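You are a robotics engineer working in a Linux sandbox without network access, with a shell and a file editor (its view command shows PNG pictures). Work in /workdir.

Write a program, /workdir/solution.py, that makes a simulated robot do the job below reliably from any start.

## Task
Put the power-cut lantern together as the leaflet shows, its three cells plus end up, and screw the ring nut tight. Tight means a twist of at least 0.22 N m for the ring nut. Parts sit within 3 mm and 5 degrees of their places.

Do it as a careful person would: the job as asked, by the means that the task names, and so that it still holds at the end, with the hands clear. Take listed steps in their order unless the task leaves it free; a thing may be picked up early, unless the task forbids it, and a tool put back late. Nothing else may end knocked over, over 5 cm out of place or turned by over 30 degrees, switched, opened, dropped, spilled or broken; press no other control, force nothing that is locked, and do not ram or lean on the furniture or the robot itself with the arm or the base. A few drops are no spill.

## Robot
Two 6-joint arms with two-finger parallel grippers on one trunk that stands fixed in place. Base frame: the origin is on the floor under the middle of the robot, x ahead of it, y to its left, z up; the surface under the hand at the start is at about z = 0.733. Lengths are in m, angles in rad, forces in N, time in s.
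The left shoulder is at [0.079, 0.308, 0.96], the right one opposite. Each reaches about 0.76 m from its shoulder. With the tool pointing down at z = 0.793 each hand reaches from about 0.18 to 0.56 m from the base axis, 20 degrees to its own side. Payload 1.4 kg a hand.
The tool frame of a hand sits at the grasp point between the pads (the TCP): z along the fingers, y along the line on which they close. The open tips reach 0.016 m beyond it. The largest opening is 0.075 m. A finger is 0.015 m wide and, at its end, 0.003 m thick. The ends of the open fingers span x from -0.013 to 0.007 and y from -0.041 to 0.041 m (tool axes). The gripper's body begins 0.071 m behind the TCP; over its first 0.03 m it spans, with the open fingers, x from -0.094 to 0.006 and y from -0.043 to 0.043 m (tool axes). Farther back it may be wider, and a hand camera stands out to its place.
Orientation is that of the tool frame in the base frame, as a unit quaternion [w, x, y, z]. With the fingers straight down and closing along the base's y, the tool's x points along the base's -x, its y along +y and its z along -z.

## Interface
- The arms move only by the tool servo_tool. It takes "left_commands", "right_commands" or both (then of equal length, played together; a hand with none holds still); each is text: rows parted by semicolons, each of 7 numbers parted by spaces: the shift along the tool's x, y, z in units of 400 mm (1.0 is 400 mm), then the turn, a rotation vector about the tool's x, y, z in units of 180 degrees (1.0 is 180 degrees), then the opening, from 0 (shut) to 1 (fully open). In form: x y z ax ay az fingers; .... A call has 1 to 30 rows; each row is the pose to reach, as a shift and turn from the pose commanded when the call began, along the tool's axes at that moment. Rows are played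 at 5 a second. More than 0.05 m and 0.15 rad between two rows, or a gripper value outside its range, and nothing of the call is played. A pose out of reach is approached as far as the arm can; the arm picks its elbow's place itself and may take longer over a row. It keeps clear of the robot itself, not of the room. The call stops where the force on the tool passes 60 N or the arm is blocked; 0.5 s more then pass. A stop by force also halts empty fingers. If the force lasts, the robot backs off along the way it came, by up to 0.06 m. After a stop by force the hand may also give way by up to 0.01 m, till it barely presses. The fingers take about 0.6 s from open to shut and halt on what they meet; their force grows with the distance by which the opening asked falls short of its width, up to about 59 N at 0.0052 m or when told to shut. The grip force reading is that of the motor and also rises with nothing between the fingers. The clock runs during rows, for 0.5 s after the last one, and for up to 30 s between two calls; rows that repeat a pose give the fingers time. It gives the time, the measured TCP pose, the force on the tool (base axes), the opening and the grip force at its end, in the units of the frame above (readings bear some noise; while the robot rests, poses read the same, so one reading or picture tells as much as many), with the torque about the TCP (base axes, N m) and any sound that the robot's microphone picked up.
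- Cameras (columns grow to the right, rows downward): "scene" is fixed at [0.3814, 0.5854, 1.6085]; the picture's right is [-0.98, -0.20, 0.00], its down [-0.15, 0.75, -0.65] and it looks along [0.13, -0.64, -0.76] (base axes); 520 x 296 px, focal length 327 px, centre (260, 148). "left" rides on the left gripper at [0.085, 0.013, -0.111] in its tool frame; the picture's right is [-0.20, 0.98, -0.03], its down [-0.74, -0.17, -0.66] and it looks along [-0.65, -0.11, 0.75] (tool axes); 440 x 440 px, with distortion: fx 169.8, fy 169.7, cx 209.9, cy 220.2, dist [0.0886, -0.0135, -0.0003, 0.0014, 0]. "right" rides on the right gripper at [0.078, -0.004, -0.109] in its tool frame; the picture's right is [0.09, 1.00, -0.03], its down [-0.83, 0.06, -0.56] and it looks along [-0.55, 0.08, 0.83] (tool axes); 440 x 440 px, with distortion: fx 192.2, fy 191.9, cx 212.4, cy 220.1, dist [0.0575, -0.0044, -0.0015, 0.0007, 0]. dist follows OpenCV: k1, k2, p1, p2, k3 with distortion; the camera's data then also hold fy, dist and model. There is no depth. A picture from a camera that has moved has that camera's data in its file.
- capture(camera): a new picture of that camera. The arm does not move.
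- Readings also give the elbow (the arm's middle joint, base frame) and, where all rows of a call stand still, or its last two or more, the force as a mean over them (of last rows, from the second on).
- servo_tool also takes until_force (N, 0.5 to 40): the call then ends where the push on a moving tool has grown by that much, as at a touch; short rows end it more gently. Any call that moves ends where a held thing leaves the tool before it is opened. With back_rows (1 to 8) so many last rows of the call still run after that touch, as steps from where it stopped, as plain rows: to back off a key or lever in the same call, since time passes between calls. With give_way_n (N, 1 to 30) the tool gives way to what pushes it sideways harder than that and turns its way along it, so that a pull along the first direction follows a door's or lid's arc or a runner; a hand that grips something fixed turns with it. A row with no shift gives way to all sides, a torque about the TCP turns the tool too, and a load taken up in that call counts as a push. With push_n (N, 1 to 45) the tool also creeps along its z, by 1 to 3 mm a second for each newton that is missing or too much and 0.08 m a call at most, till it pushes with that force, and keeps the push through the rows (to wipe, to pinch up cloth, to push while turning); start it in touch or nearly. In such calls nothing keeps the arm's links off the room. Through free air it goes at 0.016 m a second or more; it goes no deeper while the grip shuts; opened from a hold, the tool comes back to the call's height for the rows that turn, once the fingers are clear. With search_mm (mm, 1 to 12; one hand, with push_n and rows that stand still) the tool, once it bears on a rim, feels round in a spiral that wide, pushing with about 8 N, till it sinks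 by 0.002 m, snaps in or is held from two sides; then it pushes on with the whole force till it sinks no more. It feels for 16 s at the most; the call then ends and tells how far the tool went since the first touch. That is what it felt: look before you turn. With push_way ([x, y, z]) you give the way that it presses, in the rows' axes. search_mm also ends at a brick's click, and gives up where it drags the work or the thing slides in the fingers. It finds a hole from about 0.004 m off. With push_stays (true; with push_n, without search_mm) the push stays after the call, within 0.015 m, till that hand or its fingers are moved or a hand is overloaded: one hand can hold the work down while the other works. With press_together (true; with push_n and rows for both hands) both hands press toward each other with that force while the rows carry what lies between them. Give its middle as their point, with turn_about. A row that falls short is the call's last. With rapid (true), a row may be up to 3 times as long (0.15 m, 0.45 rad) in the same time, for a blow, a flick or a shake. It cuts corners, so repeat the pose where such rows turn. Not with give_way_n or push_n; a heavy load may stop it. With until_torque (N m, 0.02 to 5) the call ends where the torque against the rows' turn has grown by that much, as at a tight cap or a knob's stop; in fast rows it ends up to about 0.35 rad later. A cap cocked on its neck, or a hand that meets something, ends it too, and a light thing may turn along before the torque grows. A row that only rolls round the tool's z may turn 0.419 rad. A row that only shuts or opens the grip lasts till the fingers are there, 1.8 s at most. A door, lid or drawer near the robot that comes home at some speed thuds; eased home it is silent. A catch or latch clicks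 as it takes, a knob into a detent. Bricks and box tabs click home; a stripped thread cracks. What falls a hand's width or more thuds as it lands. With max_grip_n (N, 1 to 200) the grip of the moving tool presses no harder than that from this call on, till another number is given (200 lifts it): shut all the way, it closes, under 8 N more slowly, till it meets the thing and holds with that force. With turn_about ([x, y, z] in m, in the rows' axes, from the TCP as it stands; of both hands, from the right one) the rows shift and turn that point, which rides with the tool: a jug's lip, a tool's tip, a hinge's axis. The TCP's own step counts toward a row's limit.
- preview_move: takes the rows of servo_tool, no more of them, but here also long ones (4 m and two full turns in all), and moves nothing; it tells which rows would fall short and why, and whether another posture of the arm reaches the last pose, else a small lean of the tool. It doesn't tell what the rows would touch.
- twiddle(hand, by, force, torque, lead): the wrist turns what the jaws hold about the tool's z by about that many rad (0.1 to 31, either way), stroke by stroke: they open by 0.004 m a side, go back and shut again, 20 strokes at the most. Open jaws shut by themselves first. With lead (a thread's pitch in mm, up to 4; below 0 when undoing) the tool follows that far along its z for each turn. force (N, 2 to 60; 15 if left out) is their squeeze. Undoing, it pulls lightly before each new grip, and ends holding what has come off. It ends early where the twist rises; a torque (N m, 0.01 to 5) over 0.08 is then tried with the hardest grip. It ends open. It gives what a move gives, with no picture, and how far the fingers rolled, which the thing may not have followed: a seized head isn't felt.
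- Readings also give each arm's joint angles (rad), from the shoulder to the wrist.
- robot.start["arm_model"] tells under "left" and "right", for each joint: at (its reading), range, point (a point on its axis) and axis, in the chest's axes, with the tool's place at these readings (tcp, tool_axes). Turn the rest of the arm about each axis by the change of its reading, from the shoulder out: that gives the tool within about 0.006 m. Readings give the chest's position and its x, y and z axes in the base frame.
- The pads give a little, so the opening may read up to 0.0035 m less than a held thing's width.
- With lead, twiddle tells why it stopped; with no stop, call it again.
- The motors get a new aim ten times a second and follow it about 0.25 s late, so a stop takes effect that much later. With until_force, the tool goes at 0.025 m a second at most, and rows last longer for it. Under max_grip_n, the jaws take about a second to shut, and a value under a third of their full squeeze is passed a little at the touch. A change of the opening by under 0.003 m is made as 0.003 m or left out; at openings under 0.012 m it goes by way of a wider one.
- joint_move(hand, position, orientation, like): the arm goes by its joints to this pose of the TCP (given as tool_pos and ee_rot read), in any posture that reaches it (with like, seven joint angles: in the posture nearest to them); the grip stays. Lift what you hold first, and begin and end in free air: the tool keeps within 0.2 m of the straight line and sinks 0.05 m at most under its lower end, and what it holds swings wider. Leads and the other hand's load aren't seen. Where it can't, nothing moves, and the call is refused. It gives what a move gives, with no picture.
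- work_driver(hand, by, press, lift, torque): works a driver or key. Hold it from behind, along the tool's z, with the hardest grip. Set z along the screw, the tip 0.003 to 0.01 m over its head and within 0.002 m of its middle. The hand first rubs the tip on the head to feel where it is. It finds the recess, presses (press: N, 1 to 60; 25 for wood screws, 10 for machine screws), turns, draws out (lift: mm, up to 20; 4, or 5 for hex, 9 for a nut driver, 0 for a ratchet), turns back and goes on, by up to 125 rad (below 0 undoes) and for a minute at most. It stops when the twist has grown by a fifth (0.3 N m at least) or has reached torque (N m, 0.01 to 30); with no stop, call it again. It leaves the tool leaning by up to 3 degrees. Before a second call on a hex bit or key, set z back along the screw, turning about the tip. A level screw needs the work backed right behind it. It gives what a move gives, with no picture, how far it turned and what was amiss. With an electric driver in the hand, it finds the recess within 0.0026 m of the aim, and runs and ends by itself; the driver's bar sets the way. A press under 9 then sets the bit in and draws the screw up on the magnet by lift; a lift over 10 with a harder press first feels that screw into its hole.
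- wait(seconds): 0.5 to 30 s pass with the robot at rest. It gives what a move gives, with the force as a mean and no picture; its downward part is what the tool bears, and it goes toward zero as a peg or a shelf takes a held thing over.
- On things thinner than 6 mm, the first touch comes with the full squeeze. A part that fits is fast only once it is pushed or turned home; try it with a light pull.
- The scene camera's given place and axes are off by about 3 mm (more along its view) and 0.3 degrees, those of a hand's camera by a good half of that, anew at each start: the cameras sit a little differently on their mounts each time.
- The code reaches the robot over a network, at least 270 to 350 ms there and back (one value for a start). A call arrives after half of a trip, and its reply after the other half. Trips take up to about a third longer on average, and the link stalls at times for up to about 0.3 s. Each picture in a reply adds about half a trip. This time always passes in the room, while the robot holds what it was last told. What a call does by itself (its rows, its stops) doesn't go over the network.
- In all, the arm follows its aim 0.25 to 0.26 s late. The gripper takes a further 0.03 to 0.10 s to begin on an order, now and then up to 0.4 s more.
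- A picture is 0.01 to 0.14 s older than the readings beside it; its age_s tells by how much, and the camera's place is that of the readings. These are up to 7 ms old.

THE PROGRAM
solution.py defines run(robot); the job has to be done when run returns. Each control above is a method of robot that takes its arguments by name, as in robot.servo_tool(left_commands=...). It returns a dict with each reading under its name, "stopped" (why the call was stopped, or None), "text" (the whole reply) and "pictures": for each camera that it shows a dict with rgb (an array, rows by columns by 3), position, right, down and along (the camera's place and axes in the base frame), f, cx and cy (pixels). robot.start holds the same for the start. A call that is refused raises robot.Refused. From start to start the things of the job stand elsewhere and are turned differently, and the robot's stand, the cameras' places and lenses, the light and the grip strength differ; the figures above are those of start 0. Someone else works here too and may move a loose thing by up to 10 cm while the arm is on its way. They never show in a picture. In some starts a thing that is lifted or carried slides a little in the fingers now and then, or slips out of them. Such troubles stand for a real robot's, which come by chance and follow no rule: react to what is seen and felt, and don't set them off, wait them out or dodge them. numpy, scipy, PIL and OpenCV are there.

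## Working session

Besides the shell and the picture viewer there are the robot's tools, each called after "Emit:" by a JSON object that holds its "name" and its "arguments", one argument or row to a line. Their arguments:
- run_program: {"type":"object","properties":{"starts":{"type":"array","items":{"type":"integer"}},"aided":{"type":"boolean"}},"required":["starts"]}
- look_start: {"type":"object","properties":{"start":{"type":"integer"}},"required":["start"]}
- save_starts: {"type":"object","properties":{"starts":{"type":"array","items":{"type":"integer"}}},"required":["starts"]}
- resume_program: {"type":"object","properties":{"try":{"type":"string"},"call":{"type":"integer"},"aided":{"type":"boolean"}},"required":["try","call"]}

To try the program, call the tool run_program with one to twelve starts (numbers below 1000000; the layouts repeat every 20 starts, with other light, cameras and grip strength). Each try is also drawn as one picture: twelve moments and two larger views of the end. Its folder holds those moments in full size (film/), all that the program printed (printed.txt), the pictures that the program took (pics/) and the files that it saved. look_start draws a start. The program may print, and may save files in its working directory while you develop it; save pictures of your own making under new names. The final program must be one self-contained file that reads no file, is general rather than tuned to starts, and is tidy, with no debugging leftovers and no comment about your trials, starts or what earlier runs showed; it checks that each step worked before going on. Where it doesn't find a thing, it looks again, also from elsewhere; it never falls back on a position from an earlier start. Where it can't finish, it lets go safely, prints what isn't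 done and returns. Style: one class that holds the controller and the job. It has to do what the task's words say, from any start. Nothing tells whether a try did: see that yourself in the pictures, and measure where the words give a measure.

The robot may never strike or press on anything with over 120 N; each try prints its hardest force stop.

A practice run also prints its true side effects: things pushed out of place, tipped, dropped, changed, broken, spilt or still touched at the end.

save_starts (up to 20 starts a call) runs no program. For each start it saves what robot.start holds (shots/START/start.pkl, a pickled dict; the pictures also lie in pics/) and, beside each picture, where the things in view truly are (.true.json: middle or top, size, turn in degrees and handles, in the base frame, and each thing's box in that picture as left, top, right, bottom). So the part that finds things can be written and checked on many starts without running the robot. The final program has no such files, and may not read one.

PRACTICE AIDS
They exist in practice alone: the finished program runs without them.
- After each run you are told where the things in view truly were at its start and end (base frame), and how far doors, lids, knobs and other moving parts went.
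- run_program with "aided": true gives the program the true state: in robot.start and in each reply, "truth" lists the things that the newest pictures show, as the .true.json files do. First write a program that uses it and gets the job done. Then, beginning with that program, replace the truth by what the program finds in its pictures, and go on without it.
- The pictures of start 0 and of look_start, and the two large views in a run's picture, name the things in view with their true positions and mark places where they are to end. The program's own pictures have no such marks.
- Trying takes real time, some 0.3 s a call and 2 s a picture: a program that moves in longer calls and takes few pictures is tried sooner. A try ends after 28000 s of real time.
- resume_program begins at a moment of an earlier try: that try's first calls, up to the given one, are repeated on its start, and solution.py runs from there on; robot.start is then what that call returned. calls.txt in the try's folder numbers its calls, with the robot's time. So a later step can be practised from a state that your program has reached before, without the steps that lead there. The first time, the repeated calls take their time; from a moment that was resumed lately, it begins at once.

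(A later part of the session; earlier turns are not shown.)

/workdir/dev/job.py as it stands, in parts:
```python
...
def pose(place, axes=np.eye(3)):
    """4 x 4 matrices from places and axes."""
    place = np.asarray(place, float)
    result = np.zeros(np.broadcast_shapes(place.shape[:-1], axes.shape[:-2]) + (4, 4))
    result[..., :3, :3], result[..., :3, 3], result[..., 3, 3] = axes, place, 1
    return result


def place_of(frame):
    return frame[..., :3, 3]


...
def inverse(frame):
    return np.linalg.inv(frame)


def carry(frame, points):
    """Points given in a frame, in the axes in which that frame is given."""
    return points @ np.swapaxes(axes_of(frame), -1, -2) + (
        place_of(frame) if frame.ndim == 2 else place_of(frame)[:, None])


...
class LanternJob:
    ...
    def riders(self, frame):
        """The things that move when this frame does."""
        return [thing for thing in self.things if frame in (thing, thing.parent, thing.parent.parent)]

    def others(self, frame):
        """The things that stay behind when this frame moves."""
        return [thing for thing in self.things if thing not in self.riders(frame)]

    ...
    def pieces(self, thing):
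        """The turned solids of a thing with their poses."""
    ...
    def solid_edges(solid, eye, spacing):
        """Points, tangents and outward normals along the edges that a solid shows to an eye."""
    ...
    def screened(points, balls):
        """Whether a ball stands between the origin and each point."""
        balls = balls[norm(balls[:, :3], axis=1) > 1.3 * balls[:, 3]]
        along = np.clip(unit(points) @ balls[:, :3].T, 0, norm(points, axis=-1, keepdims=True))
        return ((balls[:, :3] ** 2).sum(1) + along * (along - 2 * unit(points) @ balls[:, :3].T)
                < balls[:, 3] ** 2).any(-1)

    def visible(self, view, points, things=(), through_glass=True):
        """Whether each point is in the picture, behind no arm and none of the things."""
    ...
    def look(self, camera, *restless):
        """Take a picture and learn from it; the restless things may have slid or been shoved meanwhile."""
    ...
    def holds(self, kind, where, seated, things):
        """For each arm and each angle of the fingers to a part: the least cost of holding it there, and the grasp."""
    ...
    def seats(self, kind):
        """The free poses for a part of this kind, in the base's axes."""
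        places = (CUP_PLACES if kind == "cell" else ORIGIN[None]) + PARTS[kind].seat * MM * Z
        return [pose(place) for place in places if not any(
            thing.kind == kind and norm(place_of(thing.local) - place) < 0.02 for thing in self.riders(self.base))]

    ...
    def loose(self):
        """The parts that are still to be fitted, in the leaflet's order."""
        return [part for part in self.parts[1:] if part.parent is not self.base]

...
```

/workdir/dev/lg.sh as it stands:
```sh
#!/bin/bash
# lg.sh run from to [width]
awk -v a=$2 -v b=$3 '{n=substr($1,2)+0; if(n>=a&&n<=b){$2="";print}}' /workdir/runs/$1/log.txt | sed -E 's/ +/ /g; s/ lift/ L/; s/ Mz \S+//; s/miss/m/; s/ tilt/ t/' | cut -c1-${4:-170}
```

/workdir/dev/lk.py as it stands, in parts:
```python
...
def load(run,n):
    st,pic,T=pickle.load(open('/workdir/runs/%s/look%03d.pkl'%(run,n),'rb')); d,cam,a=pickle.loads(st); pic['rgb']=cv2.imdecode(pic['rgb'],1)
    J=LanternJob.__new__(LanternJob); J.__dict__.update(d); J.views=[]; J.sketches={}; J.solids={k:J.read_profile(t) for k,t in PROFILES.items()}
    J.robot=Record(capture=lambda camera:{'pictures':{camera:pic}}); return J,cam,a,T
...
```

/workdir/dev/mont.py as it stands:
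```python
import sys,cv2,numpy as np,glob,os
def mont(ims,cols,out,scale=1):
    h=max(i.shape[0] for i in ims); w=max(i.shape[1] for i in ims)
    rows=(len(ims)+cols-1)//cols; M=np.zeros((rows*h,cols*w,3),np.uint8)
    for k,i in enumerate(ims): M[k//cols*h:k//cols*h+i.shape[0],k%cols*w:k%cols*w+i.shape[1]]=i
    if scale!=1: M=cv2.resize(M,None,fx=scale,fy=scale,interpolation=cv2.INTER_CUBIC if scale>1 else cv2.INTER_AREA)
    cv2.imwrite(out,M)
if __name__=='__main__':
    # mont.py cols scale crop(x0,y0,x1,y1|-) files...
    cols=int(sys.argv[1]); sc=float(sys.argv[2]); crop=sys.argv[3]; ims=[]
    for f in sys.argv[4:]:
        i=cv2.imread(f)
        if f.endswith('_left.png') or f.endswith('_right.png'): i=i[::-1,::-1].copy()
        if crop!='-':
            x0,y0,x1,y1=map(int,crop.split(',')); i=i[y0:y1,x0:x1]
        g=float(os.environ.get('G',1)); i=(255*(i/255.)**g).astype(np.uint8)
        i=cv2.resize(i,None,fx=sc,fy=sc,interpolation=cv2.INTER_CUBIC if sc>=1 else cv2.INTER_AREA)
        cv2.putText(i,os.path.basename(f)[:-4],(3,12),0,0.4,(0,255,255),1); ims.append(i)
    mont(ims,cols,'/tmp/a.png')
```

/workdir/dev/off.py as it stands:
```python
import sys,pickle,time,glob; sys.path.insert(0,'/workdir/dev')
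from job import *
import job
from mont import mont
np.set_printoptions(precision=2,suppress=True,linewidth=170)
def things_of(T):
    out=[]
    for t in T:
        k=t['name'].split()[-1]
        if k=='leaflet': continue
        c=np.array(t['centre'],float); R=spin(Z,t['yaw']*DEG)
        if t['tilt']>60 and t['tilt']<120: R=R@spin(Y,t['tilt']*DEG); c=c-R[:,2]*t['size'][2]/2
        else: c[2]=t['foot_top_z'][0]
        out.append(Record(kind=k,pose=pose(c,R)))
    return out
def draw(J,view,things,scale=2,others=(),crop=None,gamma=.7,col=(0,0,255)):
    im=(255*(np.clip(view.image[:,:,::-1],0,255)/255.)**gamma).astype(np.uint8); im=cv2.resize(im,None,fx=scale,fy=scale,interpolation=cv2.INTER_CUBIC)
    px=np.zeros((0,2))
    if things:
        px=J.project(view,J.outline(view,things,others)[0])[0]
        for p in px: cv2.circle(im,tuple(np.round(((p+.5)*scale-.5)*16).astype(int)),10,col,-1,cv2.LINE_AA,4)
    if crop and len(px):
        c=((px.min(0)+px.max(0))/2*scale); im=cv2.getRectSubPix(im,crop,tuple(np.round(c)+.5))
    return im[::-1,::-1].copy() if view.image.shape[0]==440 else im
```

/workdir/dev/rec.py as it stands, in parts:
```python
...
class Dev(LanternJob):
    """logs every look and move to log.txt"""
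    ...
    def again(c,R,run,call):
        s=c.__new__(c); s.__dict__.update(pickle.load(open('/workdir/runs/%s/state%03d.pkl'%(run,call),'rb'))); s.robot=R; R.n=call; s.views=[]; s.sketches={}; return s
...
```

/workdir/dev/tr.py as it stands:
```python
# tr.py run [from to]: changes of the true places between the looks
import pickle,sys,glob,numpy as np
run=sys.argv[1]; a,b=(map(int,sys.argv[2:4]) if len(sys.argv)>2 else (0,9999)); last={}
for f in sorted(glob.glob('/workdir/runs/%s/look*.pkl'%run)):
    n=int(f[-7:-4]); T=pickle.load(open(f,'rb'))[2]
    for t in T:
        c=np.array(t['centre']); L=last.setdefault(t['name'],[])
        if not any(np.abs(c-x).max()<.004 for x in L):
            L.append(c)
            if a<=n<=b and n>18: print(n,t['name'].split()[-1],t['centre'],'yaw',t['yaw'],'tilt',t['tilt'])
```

```bash
cd /workdir; dev/lg.sh 025_start15 303 316 120 | grep -v STEP; dev/lg.sh 025_start10 30 38 120| grep -v STEP;  dev/lg.sh 025_start10 76 135 140 | grep -v STEP
```

```text
#303 look right fix -0.3 0.5 0.6 base 545 -34 722 y-37 t0 nut 545 -34 897 y53 t0 [ ba*62 ]
#304 grip 26.9
#305 r circle wind m -2.2 -0.8 -3.9 L -14.00 w 26.9 Fz 13
#306 r circle wind m -1.6 0.6 -4.5 L -14.00 w 26.9 Fz 14
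#307 r circle wind m -1.5 0.9 -4.4 L -14.00 w 26.9 Fz 14
#308 r circle wind m 1.2 0.9 0.0 L 0.00 w 26.9 Fz 1
#309 right hand out of reach, approached as far as the arm can: row 1 (row 1: the arm can't take that pose from this pos
#310 MISHAP a pose is beyond the right arm's reach advance > screw > set_fingers > play
#312 SCREW right 45.0 85.0 -25.0 [ 0.542 -0.0394 0.7227]
#314 r travel screw m -1.1 -0.7 0.6 L 0.00 w 49.0 Fz 0
#315 look right fix 0.0 0.2 0.7 base 546 -35 722 y-37 t0 nut 546 -35 897 y-57 t0 [ ba*65 ]
#316 r slide screw m 0.2 -0.3 -0.0 L 0.00 w 49.0 Fz -1
#30 look left fix 0.8 -0.0 -0.7 [ ba*82 ]
#31 l slide put_down m 2.0 -3.9 5.6 L 3.53 w 5.7 Fz -1
#32 look left fix -0.1 0.1 -0.3 [ ba*82 ]
#33 l slide put_down m 0.9 -1.4 5.2 L 3.53 w 5.7 Fz 2
#34 left hand out of reach, approached as far as the arm can: row 1 (row 1: the arm can't take that pose from this postu
#35 MISHAP a pose is beyond the left arm's reach advance > put_down > release > set_fingers > play
#37 PICK cell right angle 50 [ 0.6788 -0.2344 0.7531]
#38 l travel park m 1.3 1.2 -1.1 L 0.00 w 47.6 Fz -3
#76 look left fix -3.4 1.2 -2.6 [ ba83 ce*82 ] CATCH table CATCH cell 2 -1 3/-0 -1 -0
#76 INSERT cell left
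#77 l travel bring m 0.2 -0.0 -0.9 L 1.10 w 32.4 Fz -1 rel 0.8 -0.6 79.4 t 0.1 0.1
#78 look left fix 0.3 0.0 -0.3 rel 0.9 -1.0 78.8 t 0.4 -0.3 true -2 2 80 [ ba*81 ce*79 ]
#79 r travel watch m -1.4 -0.7 -2.6 L 0.00 w 42.3 Fz 2 rel 0.9 -0.7 78.8 t 0.5 -0.4
#80 look right fix -0.0 0.8 -0.5 rel 0.3 0.4 79.0 t 0.4 -0.3 true -2 2 80 [ ba*71 ]
#81 l slide lower m 2.1 -0.4 2.0 L 1.10 w 32.4 Fz 1 rel 2.5 -0.5 54.3 t -0.5 0.1
#82 l slide lower m -1.8 1.5 -1.5 L 1.10 w 32.2 Fz 2 rel -2.0 1.6 24.0 t 0.3 -0.2
#83 look right fix -0.0 0.1 -0.1 rel -3.1 3.2 24.8 t 0.1 0.0 true -5 3 25 [ ba*70 ]
#84 look left fix 0.5 -1.5 0.2 rel -2.4 1.9 24.9 t 0.1 -0.3 true -5 3 25 [ ba71 ce*73 ]
#85 l slide settle m -0.3 -0.1 -0.4 L 1.10 w 32.2 Fz 0 rel -0.5 -0.1 21.6 t 0.2 0.0
#86 l feel thread m 5.9 -6.9 14.7 L 1.10 w 32.2 Fz 4 rel 7.3 -8.5 17.9 t -1.7 1.9
#87 l slide lower m -0.0 0.2 -3.0 L 1.10 w 32.2 Fz -4 rel -0.1 0.1 22.5 t 0.2 0.1
#88 look right fix -0.0 0.1 -0.0 rel -1.6 1.6 22.8 t 0.0 0.2 true -3 2 23 [ ba*71 ]
#89 look left fix 0.4 -1.2 -0.0 rel -1.1 0.2 22.8 t 0.2 0.1 true -3 2 23 [ ba73 ce*75 ]
#90 l feel thread m 9.4 -4.1 15.1 L 1.10 w 32.2 Fz 3 rel 11.3 -5.3 18.3 t -2.2 1.4
#91 l slide lower m -0.7 0.8 -3.3 L 1.10 w 32.2 Fz -5 rel -0.8 1.0 22.1 t 0.2 -0.3
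#92 look right fix -0.0 0.1 0.0 rel -3.0 2.0 22.3 t 0.1 -0.2 true -4 2 22 [ ba*68 ]
#93 look left fix 0.4 -0.9 -0.6 rel -2.5 1.1 21.7 t 0.2 -0.3 true -4 2 22 [ ba73 ce*76 ]
#94 l slide settle m -1.7 -0.2 -1.4 L 1.10 w 32.2 Fz 0 rel -1.8 -0.1 20.6 t 0.1 -0.2
#95 l feel thread m 9.4 -3.9 14.4 L 1.10 w 32.2 Fz 3 rel 11.1 -5.0 17.6 t -2.1 1.3
#96 l slide lower m -0.8 2.1 -3.2 L 1.10 w 32.2 Fz -4 rel -1.0 2.4 22.3 t 0.3 -0.4
#97 look right fix -0.1 0.1 -0.0 rel -3.0 2.9 22.6 t 0.2 -0.3 true -5 3 22 [ ba*69 ]
#98 look left fix 0.2 -1.4 -0.3 rel -3.0 1.6 22.3 t 0.4 -0.4 true -5 3 22 [ ba71 ce*78 ]
#99 l slide settle m -0.6 -1.2 1.0 L 1.10 w 32.2 Fz 1 rel -0.5 -1.3 23.0 t -0.2 0.2
#100 l slide settle m -0.3 -1.3 1.0 L 1.10 w 32.2 Fz 1 rel -0.3 -1.4 23.0 t 0.0 0.1
#101 l slide settle m 0.9 -2.0 1.3 L 1.10 w 32.2 Fz 2 rel 1.1 -2.2 23.3 t -0.3 0.3
#102 l slide settle m 1.0 -1.8 1.0 L 1.10 w 32.2 Fz 2 rel 1.3 -2.0 23.0 t -0.4 0.2
#103 l feel thread m 12.1 -0.6 15.8 L 1.10 w 32.2 Fz 6 rel 14.4 -1.2 19.0 t -2.7 0.8
#104 l slide lower m -2.6 3.3 -6.5 L 1.10 w 32.2 Fz -3 rel -3.0 3.4 19.0 t 0.7 -0.2
#105 look right fix -0.2 0.1 -0.0 rel -5.8 3.0 19.8 t 0.5 0.0 true -6 3 20 [ ba*69 ]
#106 look left fix 0.4 -1.0 -0.4 rel -5.6 2.2 19.4 t 0.7 -0.0 true -6 3 20 [ ba73 ce*78 ]
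#107 l slide settle m -0.2 -0.3 2.1 L 1.10 w 32.2 Fz 0 rel -0.3 -0.3 24.0 t 0.1 -0.0
#108 l feel thread m 9.8 -4.9 16.1 L 1.10 w 32.2 Fz 3 rel 12.0 -6.3 19.4 t -2.6 1.7
#109 l slide lower m -0.3 2.7 -0.6 L 1.10 w 32.2 Fz -4 rel -0.3 2.9 24.9 t 0.0 -0.2
#110 look right fix -0.1 -0.0 -0.0 rel -3.0 4.0 25.3 t -0.0 -0.2 true -4 4 25 [ ba*67 ]
#111 look left fix 0.5 -1.2 -0.5 rel -3.0 3.9 24.9 t 0.2 -0.7 true -4 5 25 [ ba75 ce*74 ]
#112 l slide settle m 2.4 -1.6 5.4 L 1.10 w 32.2 Fz 2 rel 2.9 -2.1 27.4 t -0.6 0.5
#113 l slide settle m 1.0 0.1 1.7 L 1.10 w 32.2 Fz 3 rel 1.2 -0.1 23.7 t -0.2 0.2
#114 l feel thread m 8.5 -4.3 16.1 L 1.10 w 32.2 Fz 3 rel 10.3 -5.9 19.3 t -2.2 1.9
#114 MISHAP the cell doesn't go in advance > insert > thread
#115 grip 32.2
#116 l slide hoist m -3.3 2.3 -6.6 L 1.00 w 32.2 Fz -4
#117 INSERT cell left
#118 r travel park m 2.4 1.0 0.3 L 0.00 w 54.3 Fz -2 rel 7.0 -3.2 73.4 t -1.5 1.3
#119 l travel bring m -0.3 -1.7 0.9 L 1.00 w 32.2 Fz -2 rel -0.0 -2.9 80.9 t 0.2 0.4
#120 look left fix -1.2 -1.1 -1.0 rel -1.6 -1.8 77.8 t -0.5 -0.3 true -2 -2 77 [ ba*82 ce*88 ] CATCH cell -1 0 -2/0 1 0
#121 r travel watch m -2.2 -1.5 -0.3 L 0.00 w 54.3 Fz -0 rel -2.1 -1.6 77.6 t -0.4 -0.3
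#122 look right fix 0.8 1.8 -1.2 rel -2.4 -2.3 77.6 t -0.4 -0.3 true -2 -2 77 [ ba*76 ce86 ]
#123 l slide lower m 1.6 -0.5 3.2 L 0.97 w 32.2 Fz 1 rel 2.0 -0.4 54.8 t -0.5 -0.0
#124 l slide lower m 0.0 0.5 -0.4 L 0.97 w 32.2 Fz -0 rel 0.1 0.5 25.1 t -0.1 0.0
#125 look right fix 0.1 -0.1 0.1 rel 0.5 0.0 25.3 t -0.1 0.1 true 1 1 25 [ ba*77 ce76 ]
#126 look left fix 0.6 0.6 0.1 rel 1.6 1.2 25.5 t -0.1 -0.3 true 1 1 25 [ ba78 ce*83 ]
#127 l slide settle m 0.9 0.5 2.3 L 0.97 w 32.2 Fz -1 rel 0.9 0.5 24.3 t -0.0 0.1
#128 l slide settle m 0.0 0.8 -0.9 L 0.97 w 32.2 Fz -2 rel -0.1 0.8 21.0 t 0.1 0.0
#129 l feel thread m -0.7 0.8 -2.2 L 0.97 w 32.2 Fz 1 rel -0.9 0.8 0.8 t 0.3 0.1
#130 look left fix -0.3 0.7 -0.1 rel -0.5 1.6 0.7 t 0.2 -0.1 true -1 1 0 [ ba69 ce*69 ]
#131 look right fix 0.1 -0.1 0.1 rel -0.5 1.3 0.7 t 0.2 -0.2 true -1 1 0 [ ba75 ]
#133 l slide release m 2.6 2.0 -2.4 L 0.00 w 42.1 Fz -2 rel 0.0 0.0 -0.0 t 0.0 -0.0
#134 look right fix 0.0 0.0 0.0 rel -0.0 -0.2 -0.0 t 0.1 -0.1 true -1 -0 0 [ ba*75 ]
#135 look left fix -0.9 -0.3 0.2 rel -0.4 -0.3 0.1 t 0.2 -0.1 true -1 -0 0 [ ba82 ]
#135 TRACE cell 0.7114223727166915
#135 SEATED cell rel -0.4 -0.3 0.1 t 0.2 -0.1
#135 PICK cell right angle 50 [0.4044 0.0131 0.754 ]
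```

```bash
cd /workdir/dev; S=4 python3 lk.py 025_start10 76 78 83 84 88 89 120 126; cat ../src/55_search.py
```

```text
    # ---------------------------------------------------------------- finding

    def faces(self, thing, eye):
        """Points on the faces of a thing that are turned to the eye, each followed by its tint."""
        found, patch = [], (RINGS[thing.kind][0][1] * MM / 4) ** 2
        for solid, frame in self.pieces(thing):
            for start, end, normal, colour in zip(solid.points, solid.points[1:], solid.normals, solid.colours):
                order = np.arange(round(np.pi * (start[0] + end[0]) * norm(end - start) / patch))
                radius, height = (start + np.outer((order + 0.5) / max(len(order), 1), end - start) + 0.2 * MM * normal).T
                out = np.c_[np.cos(2.4 * order), np.sin(2.4 * order), 0 * order]
                points = carry(frame, out * radius[:, None] + Z * height[:, None])
                normals = (out * normal[0] + Z * normal[1]) @ axes_of(frame).T
                points = points[(unit(eye - points) * normals).sum(1) > 0.25]
                aloft = solid.clear and frame[2, 3] > self.table.pose[2, 3] + 0.03
                found.append(np.c_[points, np.tile(ANY_TINT if aloft else TINTS[colour], (len(points), 1))])
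        return np.vstack(found)

    def sketch(self, view, things, others):
        """A sample of the edges and coloured spots that things show in a view."""
        points, tangents, _ = self.outline(view, things, others, 3)
        spots = np.vstack([np.zeros((0, 9))] + [self.faces(thing, place_of(view.pose)) for thing in things])
        spots = spots[self.visible(view, spots[:, :3], [*things, *others], False)]
        spots, step = spots[::len(spots) // 80 + 1], len(points) // 160 + 1
        return Record(points=points[::step], tangents=tangents[::step], spots=spots[:, :3], tints=spots[:, 3:])

    def laden(self, trial):
        """A part at a trial pose, and if it is the base, what is fitted to it."""
        return [trial] + [Record(kind=thing.kind, pose=trial.pose @ thing.local) for thing in self.things
                          if trial.kind == "base" and thing.parent is self.base]

    def stock_sketch(self, kind, slant, distance):
        """The sketch of a lone part in its own axes, as seen from its x side, slant away from its top."""
        things = self.laden(Record(kind=kind, pose=np.eye(4)))
        if (key := (kind, len(things), slant, distance)) not in self.sketches:
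            axes = spin(Y, slant + np.pi)
            eye = pose(PARTS[kind].middle * MM * Z - distance * axes[:, 2], axes)
            focus = 3.2 * distance / np.sqrt(RINGS[kind][0][1]) / MM
            view = Record(pose=eye, image=np.zeros((9999, 9999, 0)), screens=np.zeros((0, 4)),
                          lens=np.zeros(5), focus=np.full(2, focus), centre=np.full(2, 5000))
            self.sketches[key] = self.sketch(view, things, ())
        return self.sketches[key]

    @staticmethod
    def alignment(edges, across):
        """The strengths of edges, counted the less the more they are turned from their expected directions."""
        u, v = across[..., 0], across[..., 1]
        return edges[..., 0] * (u * u - v * v) + edges[..., 1] * 2 * u * v

    def likeness(self, view, sketch, motions):
        """From 0 to 1: how well the sketch suits the picture after each of the motions."""
        if len(sketch.points) == 0 or len(sketch.spots) == 0:
            return np.zeros(len(motions))
        if len(motions) > 500:
            return np.concatenate([self.likeness(view, sketch, half) for half in np.array_split(motions, 2)])
        pixels, across = self.edge_pixels(view, carry(motions, sketch.points),
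                                          sketch.tangents @ np.swapaxes(axes_of(motions), 1, 2))
        edges = self.alignment(self.sample(view.maps.edges, pixels), across).mean(1)
        found = self.sample(view.maps.tints, self.project(view, carry(motions, sketch.spots))[0])
        misses = (((found - sketch.tints[:, :3]) / sketch.tints[:, 3:]) ** 2).sum(2)
        return (0.15 + edges) * (1 / (1 + misses ** 3 / 4)).mean(1)

    def glance(self, view, kind, poses):
        """The likeness of a part at each of many poses, by stock sketches that ignore its spin."""
        eyes = (inverse(poses) @ view.pose)[:, :3, 3] - PARTS[kind].middle * MM * Z
        poses = poses @ pose(ORIGIN, spin(Z, np.arctan2(eyes[:, 1], eyes[:, 0])))
        bins, owners = np.unique(np.round(np.c_[np.arccos(unit(eyes)[:, 2]) / 0.15,
                                                np.log(norm(eyes, axis=1)) / 0.5]), axis=0, return_inverse=True)
        scores = np.zeros(len(poses))
        for number, (slant, distance) in enumerate(bins):
            sketch = self.stock_sketch(kind, 0.15 * slant, np.exp(0.5 * distance))
            scores[owners.ravel() == number] = self.likeness(view, sketch, poses[owners.ravel() == number])
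        return scores

    def resting(self, kind, places, yaws, lying):
        """Poses of a part with its middle over places: upright, or lying with its top toward yaws."""
        part = PARTS[kind]
        height = self.table.pose[2, 3] + (part.side if lying else part.middle) * MM
        axes = spin(Z, yaws) @ spin(Y, np.pi / 2 * lying)
        return pose(places * [1, 1, 0] + height * Z, axes) @ pose(-part.middle * MM * Z)

    @staticmethod
    def middle(thing):
        return place_of(thing.pose @ pose(PARTS[thing.kind].middle * MM * Z))

    def footroom(self, kind, places, others):
        """The gap between a part whose middle is at each of the places and the nearest other thing."""
        gaps = [norm((places - self.middle(thing))[..., :2], axis=-1) - RINGS[thing.kind][0][1] * MM
                for thing in others if thing.parent is self.table]
        return np.min(gaps + [np.ones(places.shape[:-1])], 0) - RINGS[kind][0][1] * MM

    def likely_places(self, view, kind, height, others):
        """Free places over the table, some pixels apart, where a picture shows one of a part's colours."""
        eye, step = place_of(view.pose), 1.8 / view.focus[0]
        bearing, slant = grid(np.arange(0, 2 * np.pi, step), np.tan(np.arange(step, 1.3, step)))
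        places = eye + (eye[2] - height) * (np.c_[slant * np.cos(bearing), slant * np.sin(bearing), 0 * slant] - Z)
        places = places[(np.abs(places[:, :2] - [0.53, 0]) < [0.36, 0.62]).all(1)]
        places = places[self.project(view, places)[1]]
        colours = {colour for solid, _ in self.pieces(Record(kind=kind, pose=np.eye(4))) for colour in solid.colours}
        suits = sum(norm((view.maps.tints - TINTS[colour][:3]) / TINTS[colour][3:], axis=2) < 1.5
                    for colour in colours - {"m"})
        column, row = np.round(self.project(view, places)[0]).astype(int).T
        places = places[cv2.blur(suits.astype(np.float32), (7, 7))[row, column] > 0.3]
        return places[self.visible(view, places, others) & (self.footroom(kind, places, others) > -4 * MM)]

    def proposals(self, view, kind, lying, others):
        """The few poses on the table at which a part suits one picture best."""
        height = self.middle(Record(kind=kind, pose=self.resting(kind, ORIGIN, 0, lying)))[2]
        places = self.likely_places(view, kind, height, others)
        if len(places) == 0:
            return []
        which, yaws = grid(np.arange(len(places)), np.arange(0, 360, 20) * DEG if lying else [0])
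        poses = self.resting(kind, places[which], yaws, lying)
        scores, best = self.glance(view, kind, poses), []
        for _ in range(4):
            best.append(poses[scores.argmax()])
            scores[norm(places[which] - places[which[scores.argmax()]], axis=1) < 0.02] = -1
        return best

    def judge(self, views, thing, others, motions=np.eye(4)[None]):
        """A thing's likeness after each of the motions, as a mean over the views that show it."""
        total, weights = 0, len(views)
        for view in views:
            sketch = self.sketch(view, self.laden(thing), others)
            weight = np.sqrt(len(sketch.points))
            total, weights = total + weight * self.likeness(view, sketch, motions), weights + weight
        return total / weights

    def polish(self, views, kind, where, others):
        """The pose on the table near where at which a part suits the views best, with its likeness."""
        trial = Record(kind=kind, pose=where)
        middle, lying = PARTS[kind].middle * MM * Z, where[2, 2] < 0.5
        turns = {"base": grid([0], np.arange(0, 360, 12)), "nut": grid([0, 180 * lying], [0, 45, 90, 135])}
        for scale in (1, 0.5, 0.25):
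            steps = self.random.normal(size=(150, 6)) * scale * MM_DEG * [3, 3, 0, 0, 0, 14 * lying]
            motions = nudge(steps, self.middle(trial))
            scores = self.judge(views, trial, others, motions)
            trial.pose, trial.likeness = motions[scores.argmax()] @ trial.pose, scores.max()
            if scale == 1 and kind in turns:
                trial = max((Record(kind=kind, pose=trial.pose @ nudge(np.r_[ORIGIN, X * flip * DEG], middle)
                                    @ pose(ORIGIN, spin(Z, angle * DEG))) for flip, angle in zip(*turns[kind])),
                            key=lambda turned: self.judge(views, turned, others)[0])
        return trial

    def search(self, views, kind, lying):
        """The best pose on the table for a missing part in these views, with its likeness."""
        others = self.others(self.base) if kind == "base" else self.things
        poses = np.array([where for view in views for where in self.proposals(view, kind, lying, others)])
        if len(poses) == 0:
            return Record(likeness=0)
        middles = place_of(poses @ pose(PARTS[kind].middle * MM * Z))
        shown = np.array([self.visible(view, middles, others) for view in views])
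        scores = (shown * [self.glance(view, kind, poses) for view in views]).sum(0) / (shown.sum(0) + len(views) / 5)
        trials = []
        for _ in range(2):
            trials.append(self.polish(views, kind, poses[scores.argmax()], others))
            scores[norm(middles - middles[scores.argmax()], axis=1) < 0.02] = -1
        return max(trials, key=lambda trial: trial.likeness)

    def catch(self, view, frame, doubt):
        """Shift the things on a frame, within a covariance, if that makes them suit the picture clearly better."""
        sketch = self.sketch(view, self.riders(frame), self.others(frame))
        if len(sketch.points) < 20 or len(sketch.spots) < 12:
            return
        slopes = self.slopes(frame, ORIGIN) - self.slopes(view.camera, ORIGIN)
        variances, ways = np.linalg.eigh(slopes @ doubt @ slopes.T)
        changes = doubt @ slopes.T @ (ways / np.sqrt(np.abs(variances) + 1e-14))
        ways = (slopes @ changes).T
        pixels = self.project(view, carry(nudge(np.vstack([0 * ways[0], 0.01 * ways])), sketch.points))[0]
        mixes, sizes, _ = np.linalg.svd((pixels[1:] - pixels[0]).reshape(6, -1) * 100, full_matrices=False)
        sizes /= np.sqrt(len(sketch.points))
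        if sizes[0] < 2:
            return
        shares = np.transpose(grid(*(np.linspace(-3.3, 3.3, int(3 * size) | 1) * (size > 0.7) for size in sizes[:3])))
        shares = np.vstack([ORIGIN, shares[norm(shares, axis=1) < 3.6]]) @ mixes.T[:3]
        scores = self.likeness(view, sketch, nudge(shares @ ways)) - 0.002 * (shares ** 2).sum(1)
        if scores.max() > 1.15 * scores[0] + 0.02:
            self.doubt = doubt
            self.correct(changes @ shares[scores.argmax()])
            view.pose = view.camera.pose
```

View /tmp/a.png

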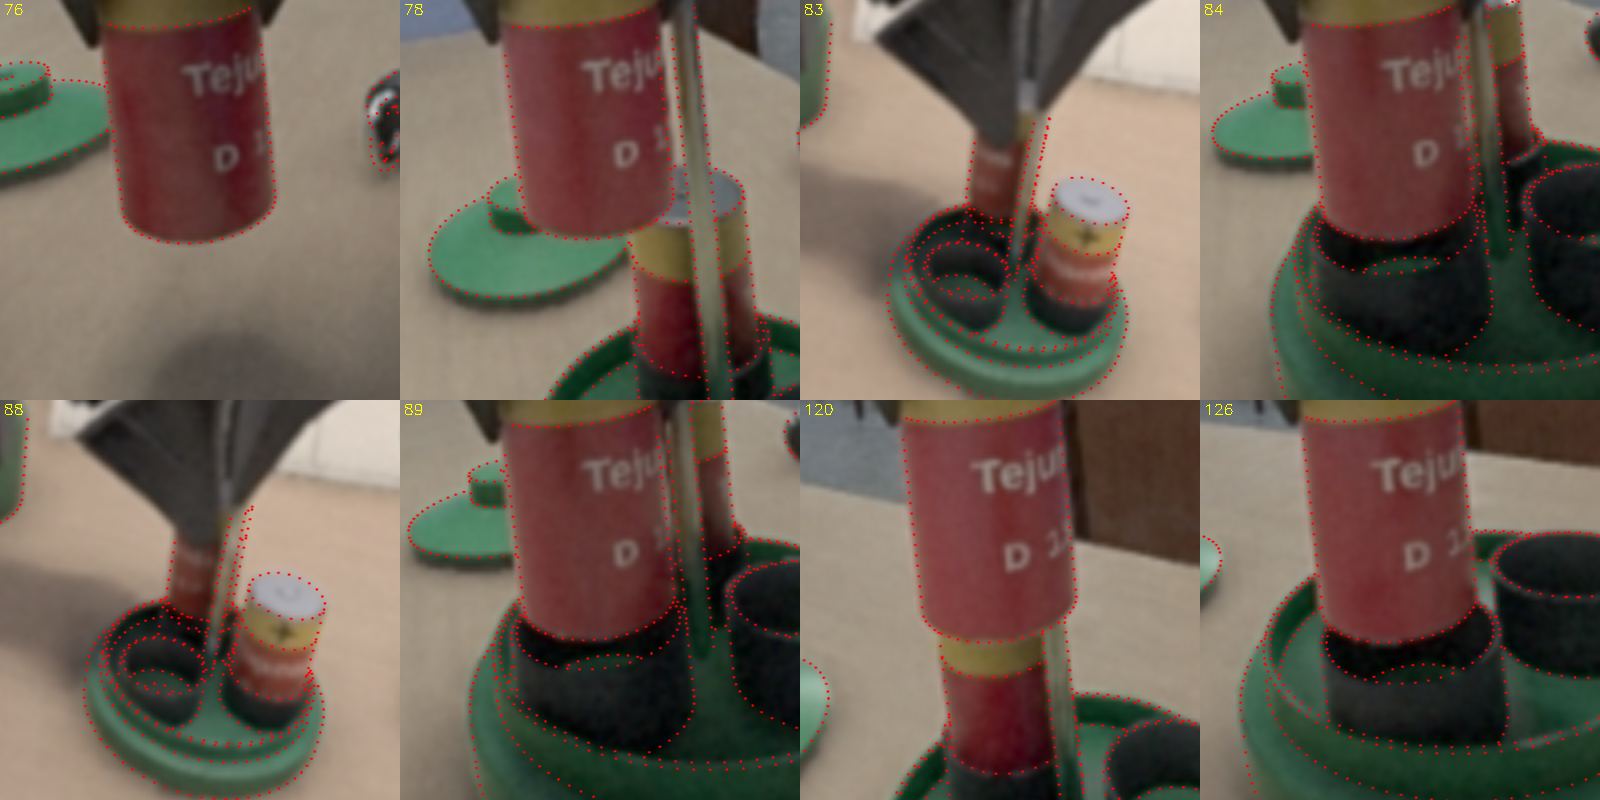

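```bash
cd /workdir/dev; cat > t15.py <<'E'
from lk import *
J,cam,a,T=load(sys.argv[1],int(sys.argv[2])); v=J.look(cam,*a); n=next(filter(J.holder,J.things))
for solid,frame in J.pieces(n):
    eye=carry(inverse(frame),place_of(v.pose)); p,t,no=J.solid_edges(solid,eye,.003); P=carry(frame,p+.15*MM*no); print(eye,len(p),J.visible(v,P).sum(),[(t.kind,int(J.visible(v,P,[t]).sum())) for t in J.things])
    L=carry(inverse(v.pose),P[p[:,2]<.02])
    for i,b in enumerate(v.screens):
        k=J.screened(L,b[None]).sum()
        if k: print(i,len(v.screens),b,k)
E
python3 t15.py 025_start10 83
cat > gs.py <<'E'
# gate statistics: gs.py runprefix...
import sys,glob,re,collections
S=collections.defaultdict(list)
for p in sys.argv[1:]:
  for f in sorted(glob.glob('/workdir/runs/%s*/log.txt'%p)):
    k=None
    for l in open(f):
        if ' INSERT ' in l: k=l.split()[3]; n=m=0
        if 'feel thread' in l: n+=1
        if 'feel insert' in l or 'feel lower' in l: m+=1
        if k and ('SEATED' in l or 'MISHAP' in l): S[k].append('%d%s%s'%(n,'+'*m,'' if 'SEATED' in l else 'x')); k=None
for k,v in S.items(): print(k,*v)
E
python3 gs.py 025
```

```text
[-0.04 -0.32  0.22] 104 52 [('housing', 52), ('hood', 52), ('cell', 52), ('nut', 52), ('tower', 52), ('globe', 52), ('base', 45), ('cell', 52), ('cell', 52)]
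cell 1 6x 1 2 0x 1 1 1 0x 0x 1 1 1 1 1 1 1 0x 1
housing 3 2 3 3
tower 1 1 1 1
globe 1 1 1 1
hood 2+ 1+ 1 2+
nut 1 2 2 1x
```

```bash
cd /workdir/dev; python3 tr.py 025_start17 20 60; ./lg.sh 025_start17 40 46 120; cat > t17.py <<'E'
from rec import *
np.set_printoptions(precision=2,suppress=True,linewidth=200)
J=Dev.again(Record(),'025_start17',141); c=J.loose()[0]; print(c.kind,place_of(c.pose))
def show(n,h): print(n,[[ '%d:%.0f'%(a/DEG+.01*np.sign(a),x) for a,x in zip(GRASP_ANGLES,r) if x<99] for r in h])
show('pick',J.holds('cell',c.pose,False,J.others(c))[0]); show('free',J.holds('cell',c.pose,False,[])[0])
for o in J.loose()[1:]+[J.base]: show('w/o '+o.kind,J.holds('cell',c.pose,False,[t for t in J.others(c) if t not in J.riders(o)])[0])
for s in J.seats('cell'): show('seat',J.holds('cell',J.base.pose@s,True,J.others(c))[0])
E
python3 t17.py
```

```text
24 leaflet [0.876, -0.055, 0.872] yaw -85.0 tilt 0
32 base [0.538, -0.159, 0.857] yaw -26.0 tilt 2
34 base [0.545, -0.157, 0.863] yaw -13.0 tilt 1
36 base [0.546, -0.159, 0.839] yaw -13.0 tilt 0
40 base [0.55, -0.158, 0.831] yaw -12.0 tilt 0
45 cell [0.617, -0.042, 0.77] yaw -157.0 tilt 0
#40 look right fix -0.6 -0.6 0.6 [ ba*91 ]
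#40 STEP
#40 PICK cell right angle 45 [ 0.5487 -0.0477 0.7668]
#42 r travel pick m 0.0 -1.3 1.0 L 0.00 w 54.7 Fz 2
#43 look right fix 4.1 2.7 -1.3 [ ce*70 ba82 ] CATCH table CATCH cell 2 -0 0/-0 -0 -2
#44 r slide pick m -3.7 -2.1 -11.8 L 0.00 w 54.7 Fz 1
#45 look right fix -0.3 1.2 -0.3 [ ce*2 ba86 ] CATCH cell 11 8 0/-0 -0 -11
#45 MISHAP the cell isn't where it was advance > pick > check
cell [0.69 0.03 0.74]
pick [[], []]
free [['50:3', '55:1', '60:2'], ['60:2']]
w/o housing [['50:3', '55:1', '60:2'], ['60:2']]
w/o tower [[], []]
w/o globe [[], []]
w/o hood [[], []]
w/o nut [[], []]
w/o base [[], ['60:4']]
seat [['50:2', '55:1', '60:1', '65:2'], ['-55:3', '-50:3', '-45:3', '-40:3', '-35:3', '-30:4', '-25:4', '-20:4', '-15:3', '-10:3', '40:4', '45:1', '50:1', '55:1', '60:1', '65:2']]
```

View /workdir/runs/025_start17/film.png

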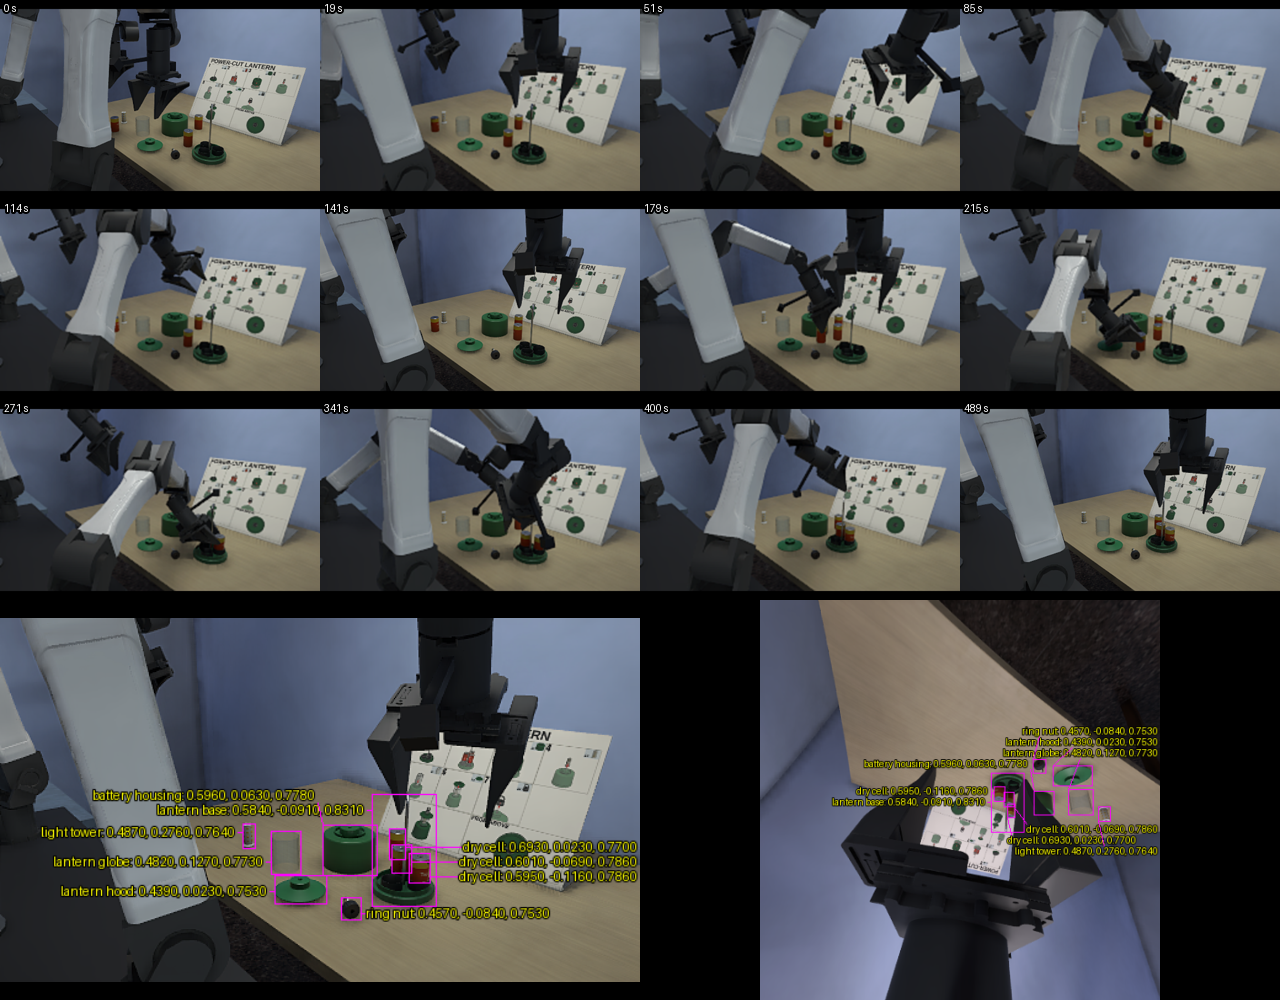

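```bash
cd /workdir/dev; python3 mont.py 5 0.6 - $(for i in $(seq 0 19); do ls ../shots/$i/pics/*scene.png | head -1; done)
```

```text
(no output)
```

View /tmp/a.png

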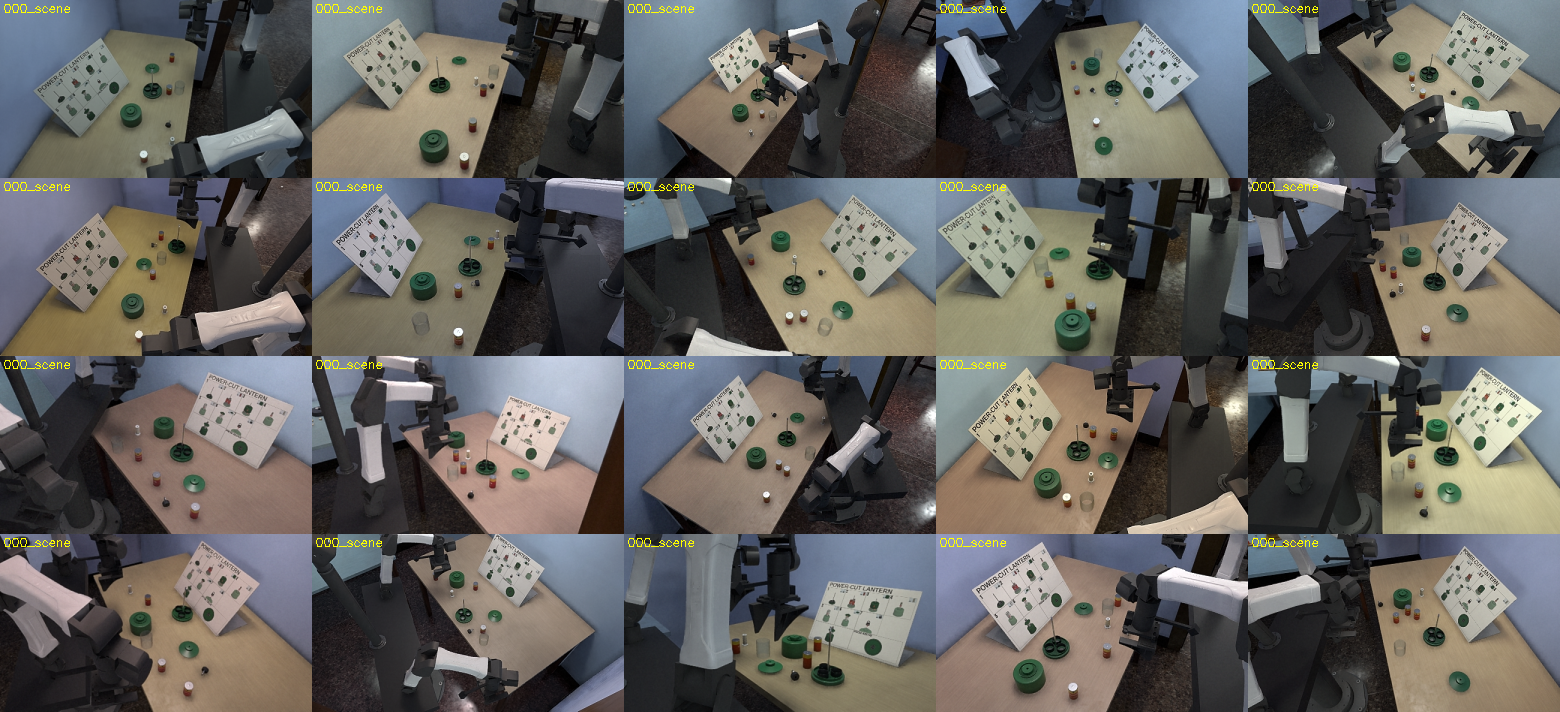

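```bash
cd /workdir/runs; for s in 3 10 15 17 19; do echo -n "$s: "; grep " look " 025_start$s/log.txt | awk '{n=substr($1,2)+0; if(n>18 && n<520)print}' | sed -E 's/^(#[0-9]+) \S+ look (.).*\[(.*)\].*/\1\2 \3/' | awk '{o=""; for(i=2;i<=NF;i++){v=$i; gsub(/[a-z*]/,"",v); if(v+0<28) o=o" "$i}; if(o!="") printf "%s%s, ",$1,o}'; echo; done
```

```text
3: #45r nu21, #65r nu16, #81r nu22 gl21, #88r nu12, #126r nu16, #248l nu13, #253l nu22 gl23, #256l nu18, 
10: #293r hd*20, 
15: 
17: #45r ce*2, #53s ce-8, 
19: 
```

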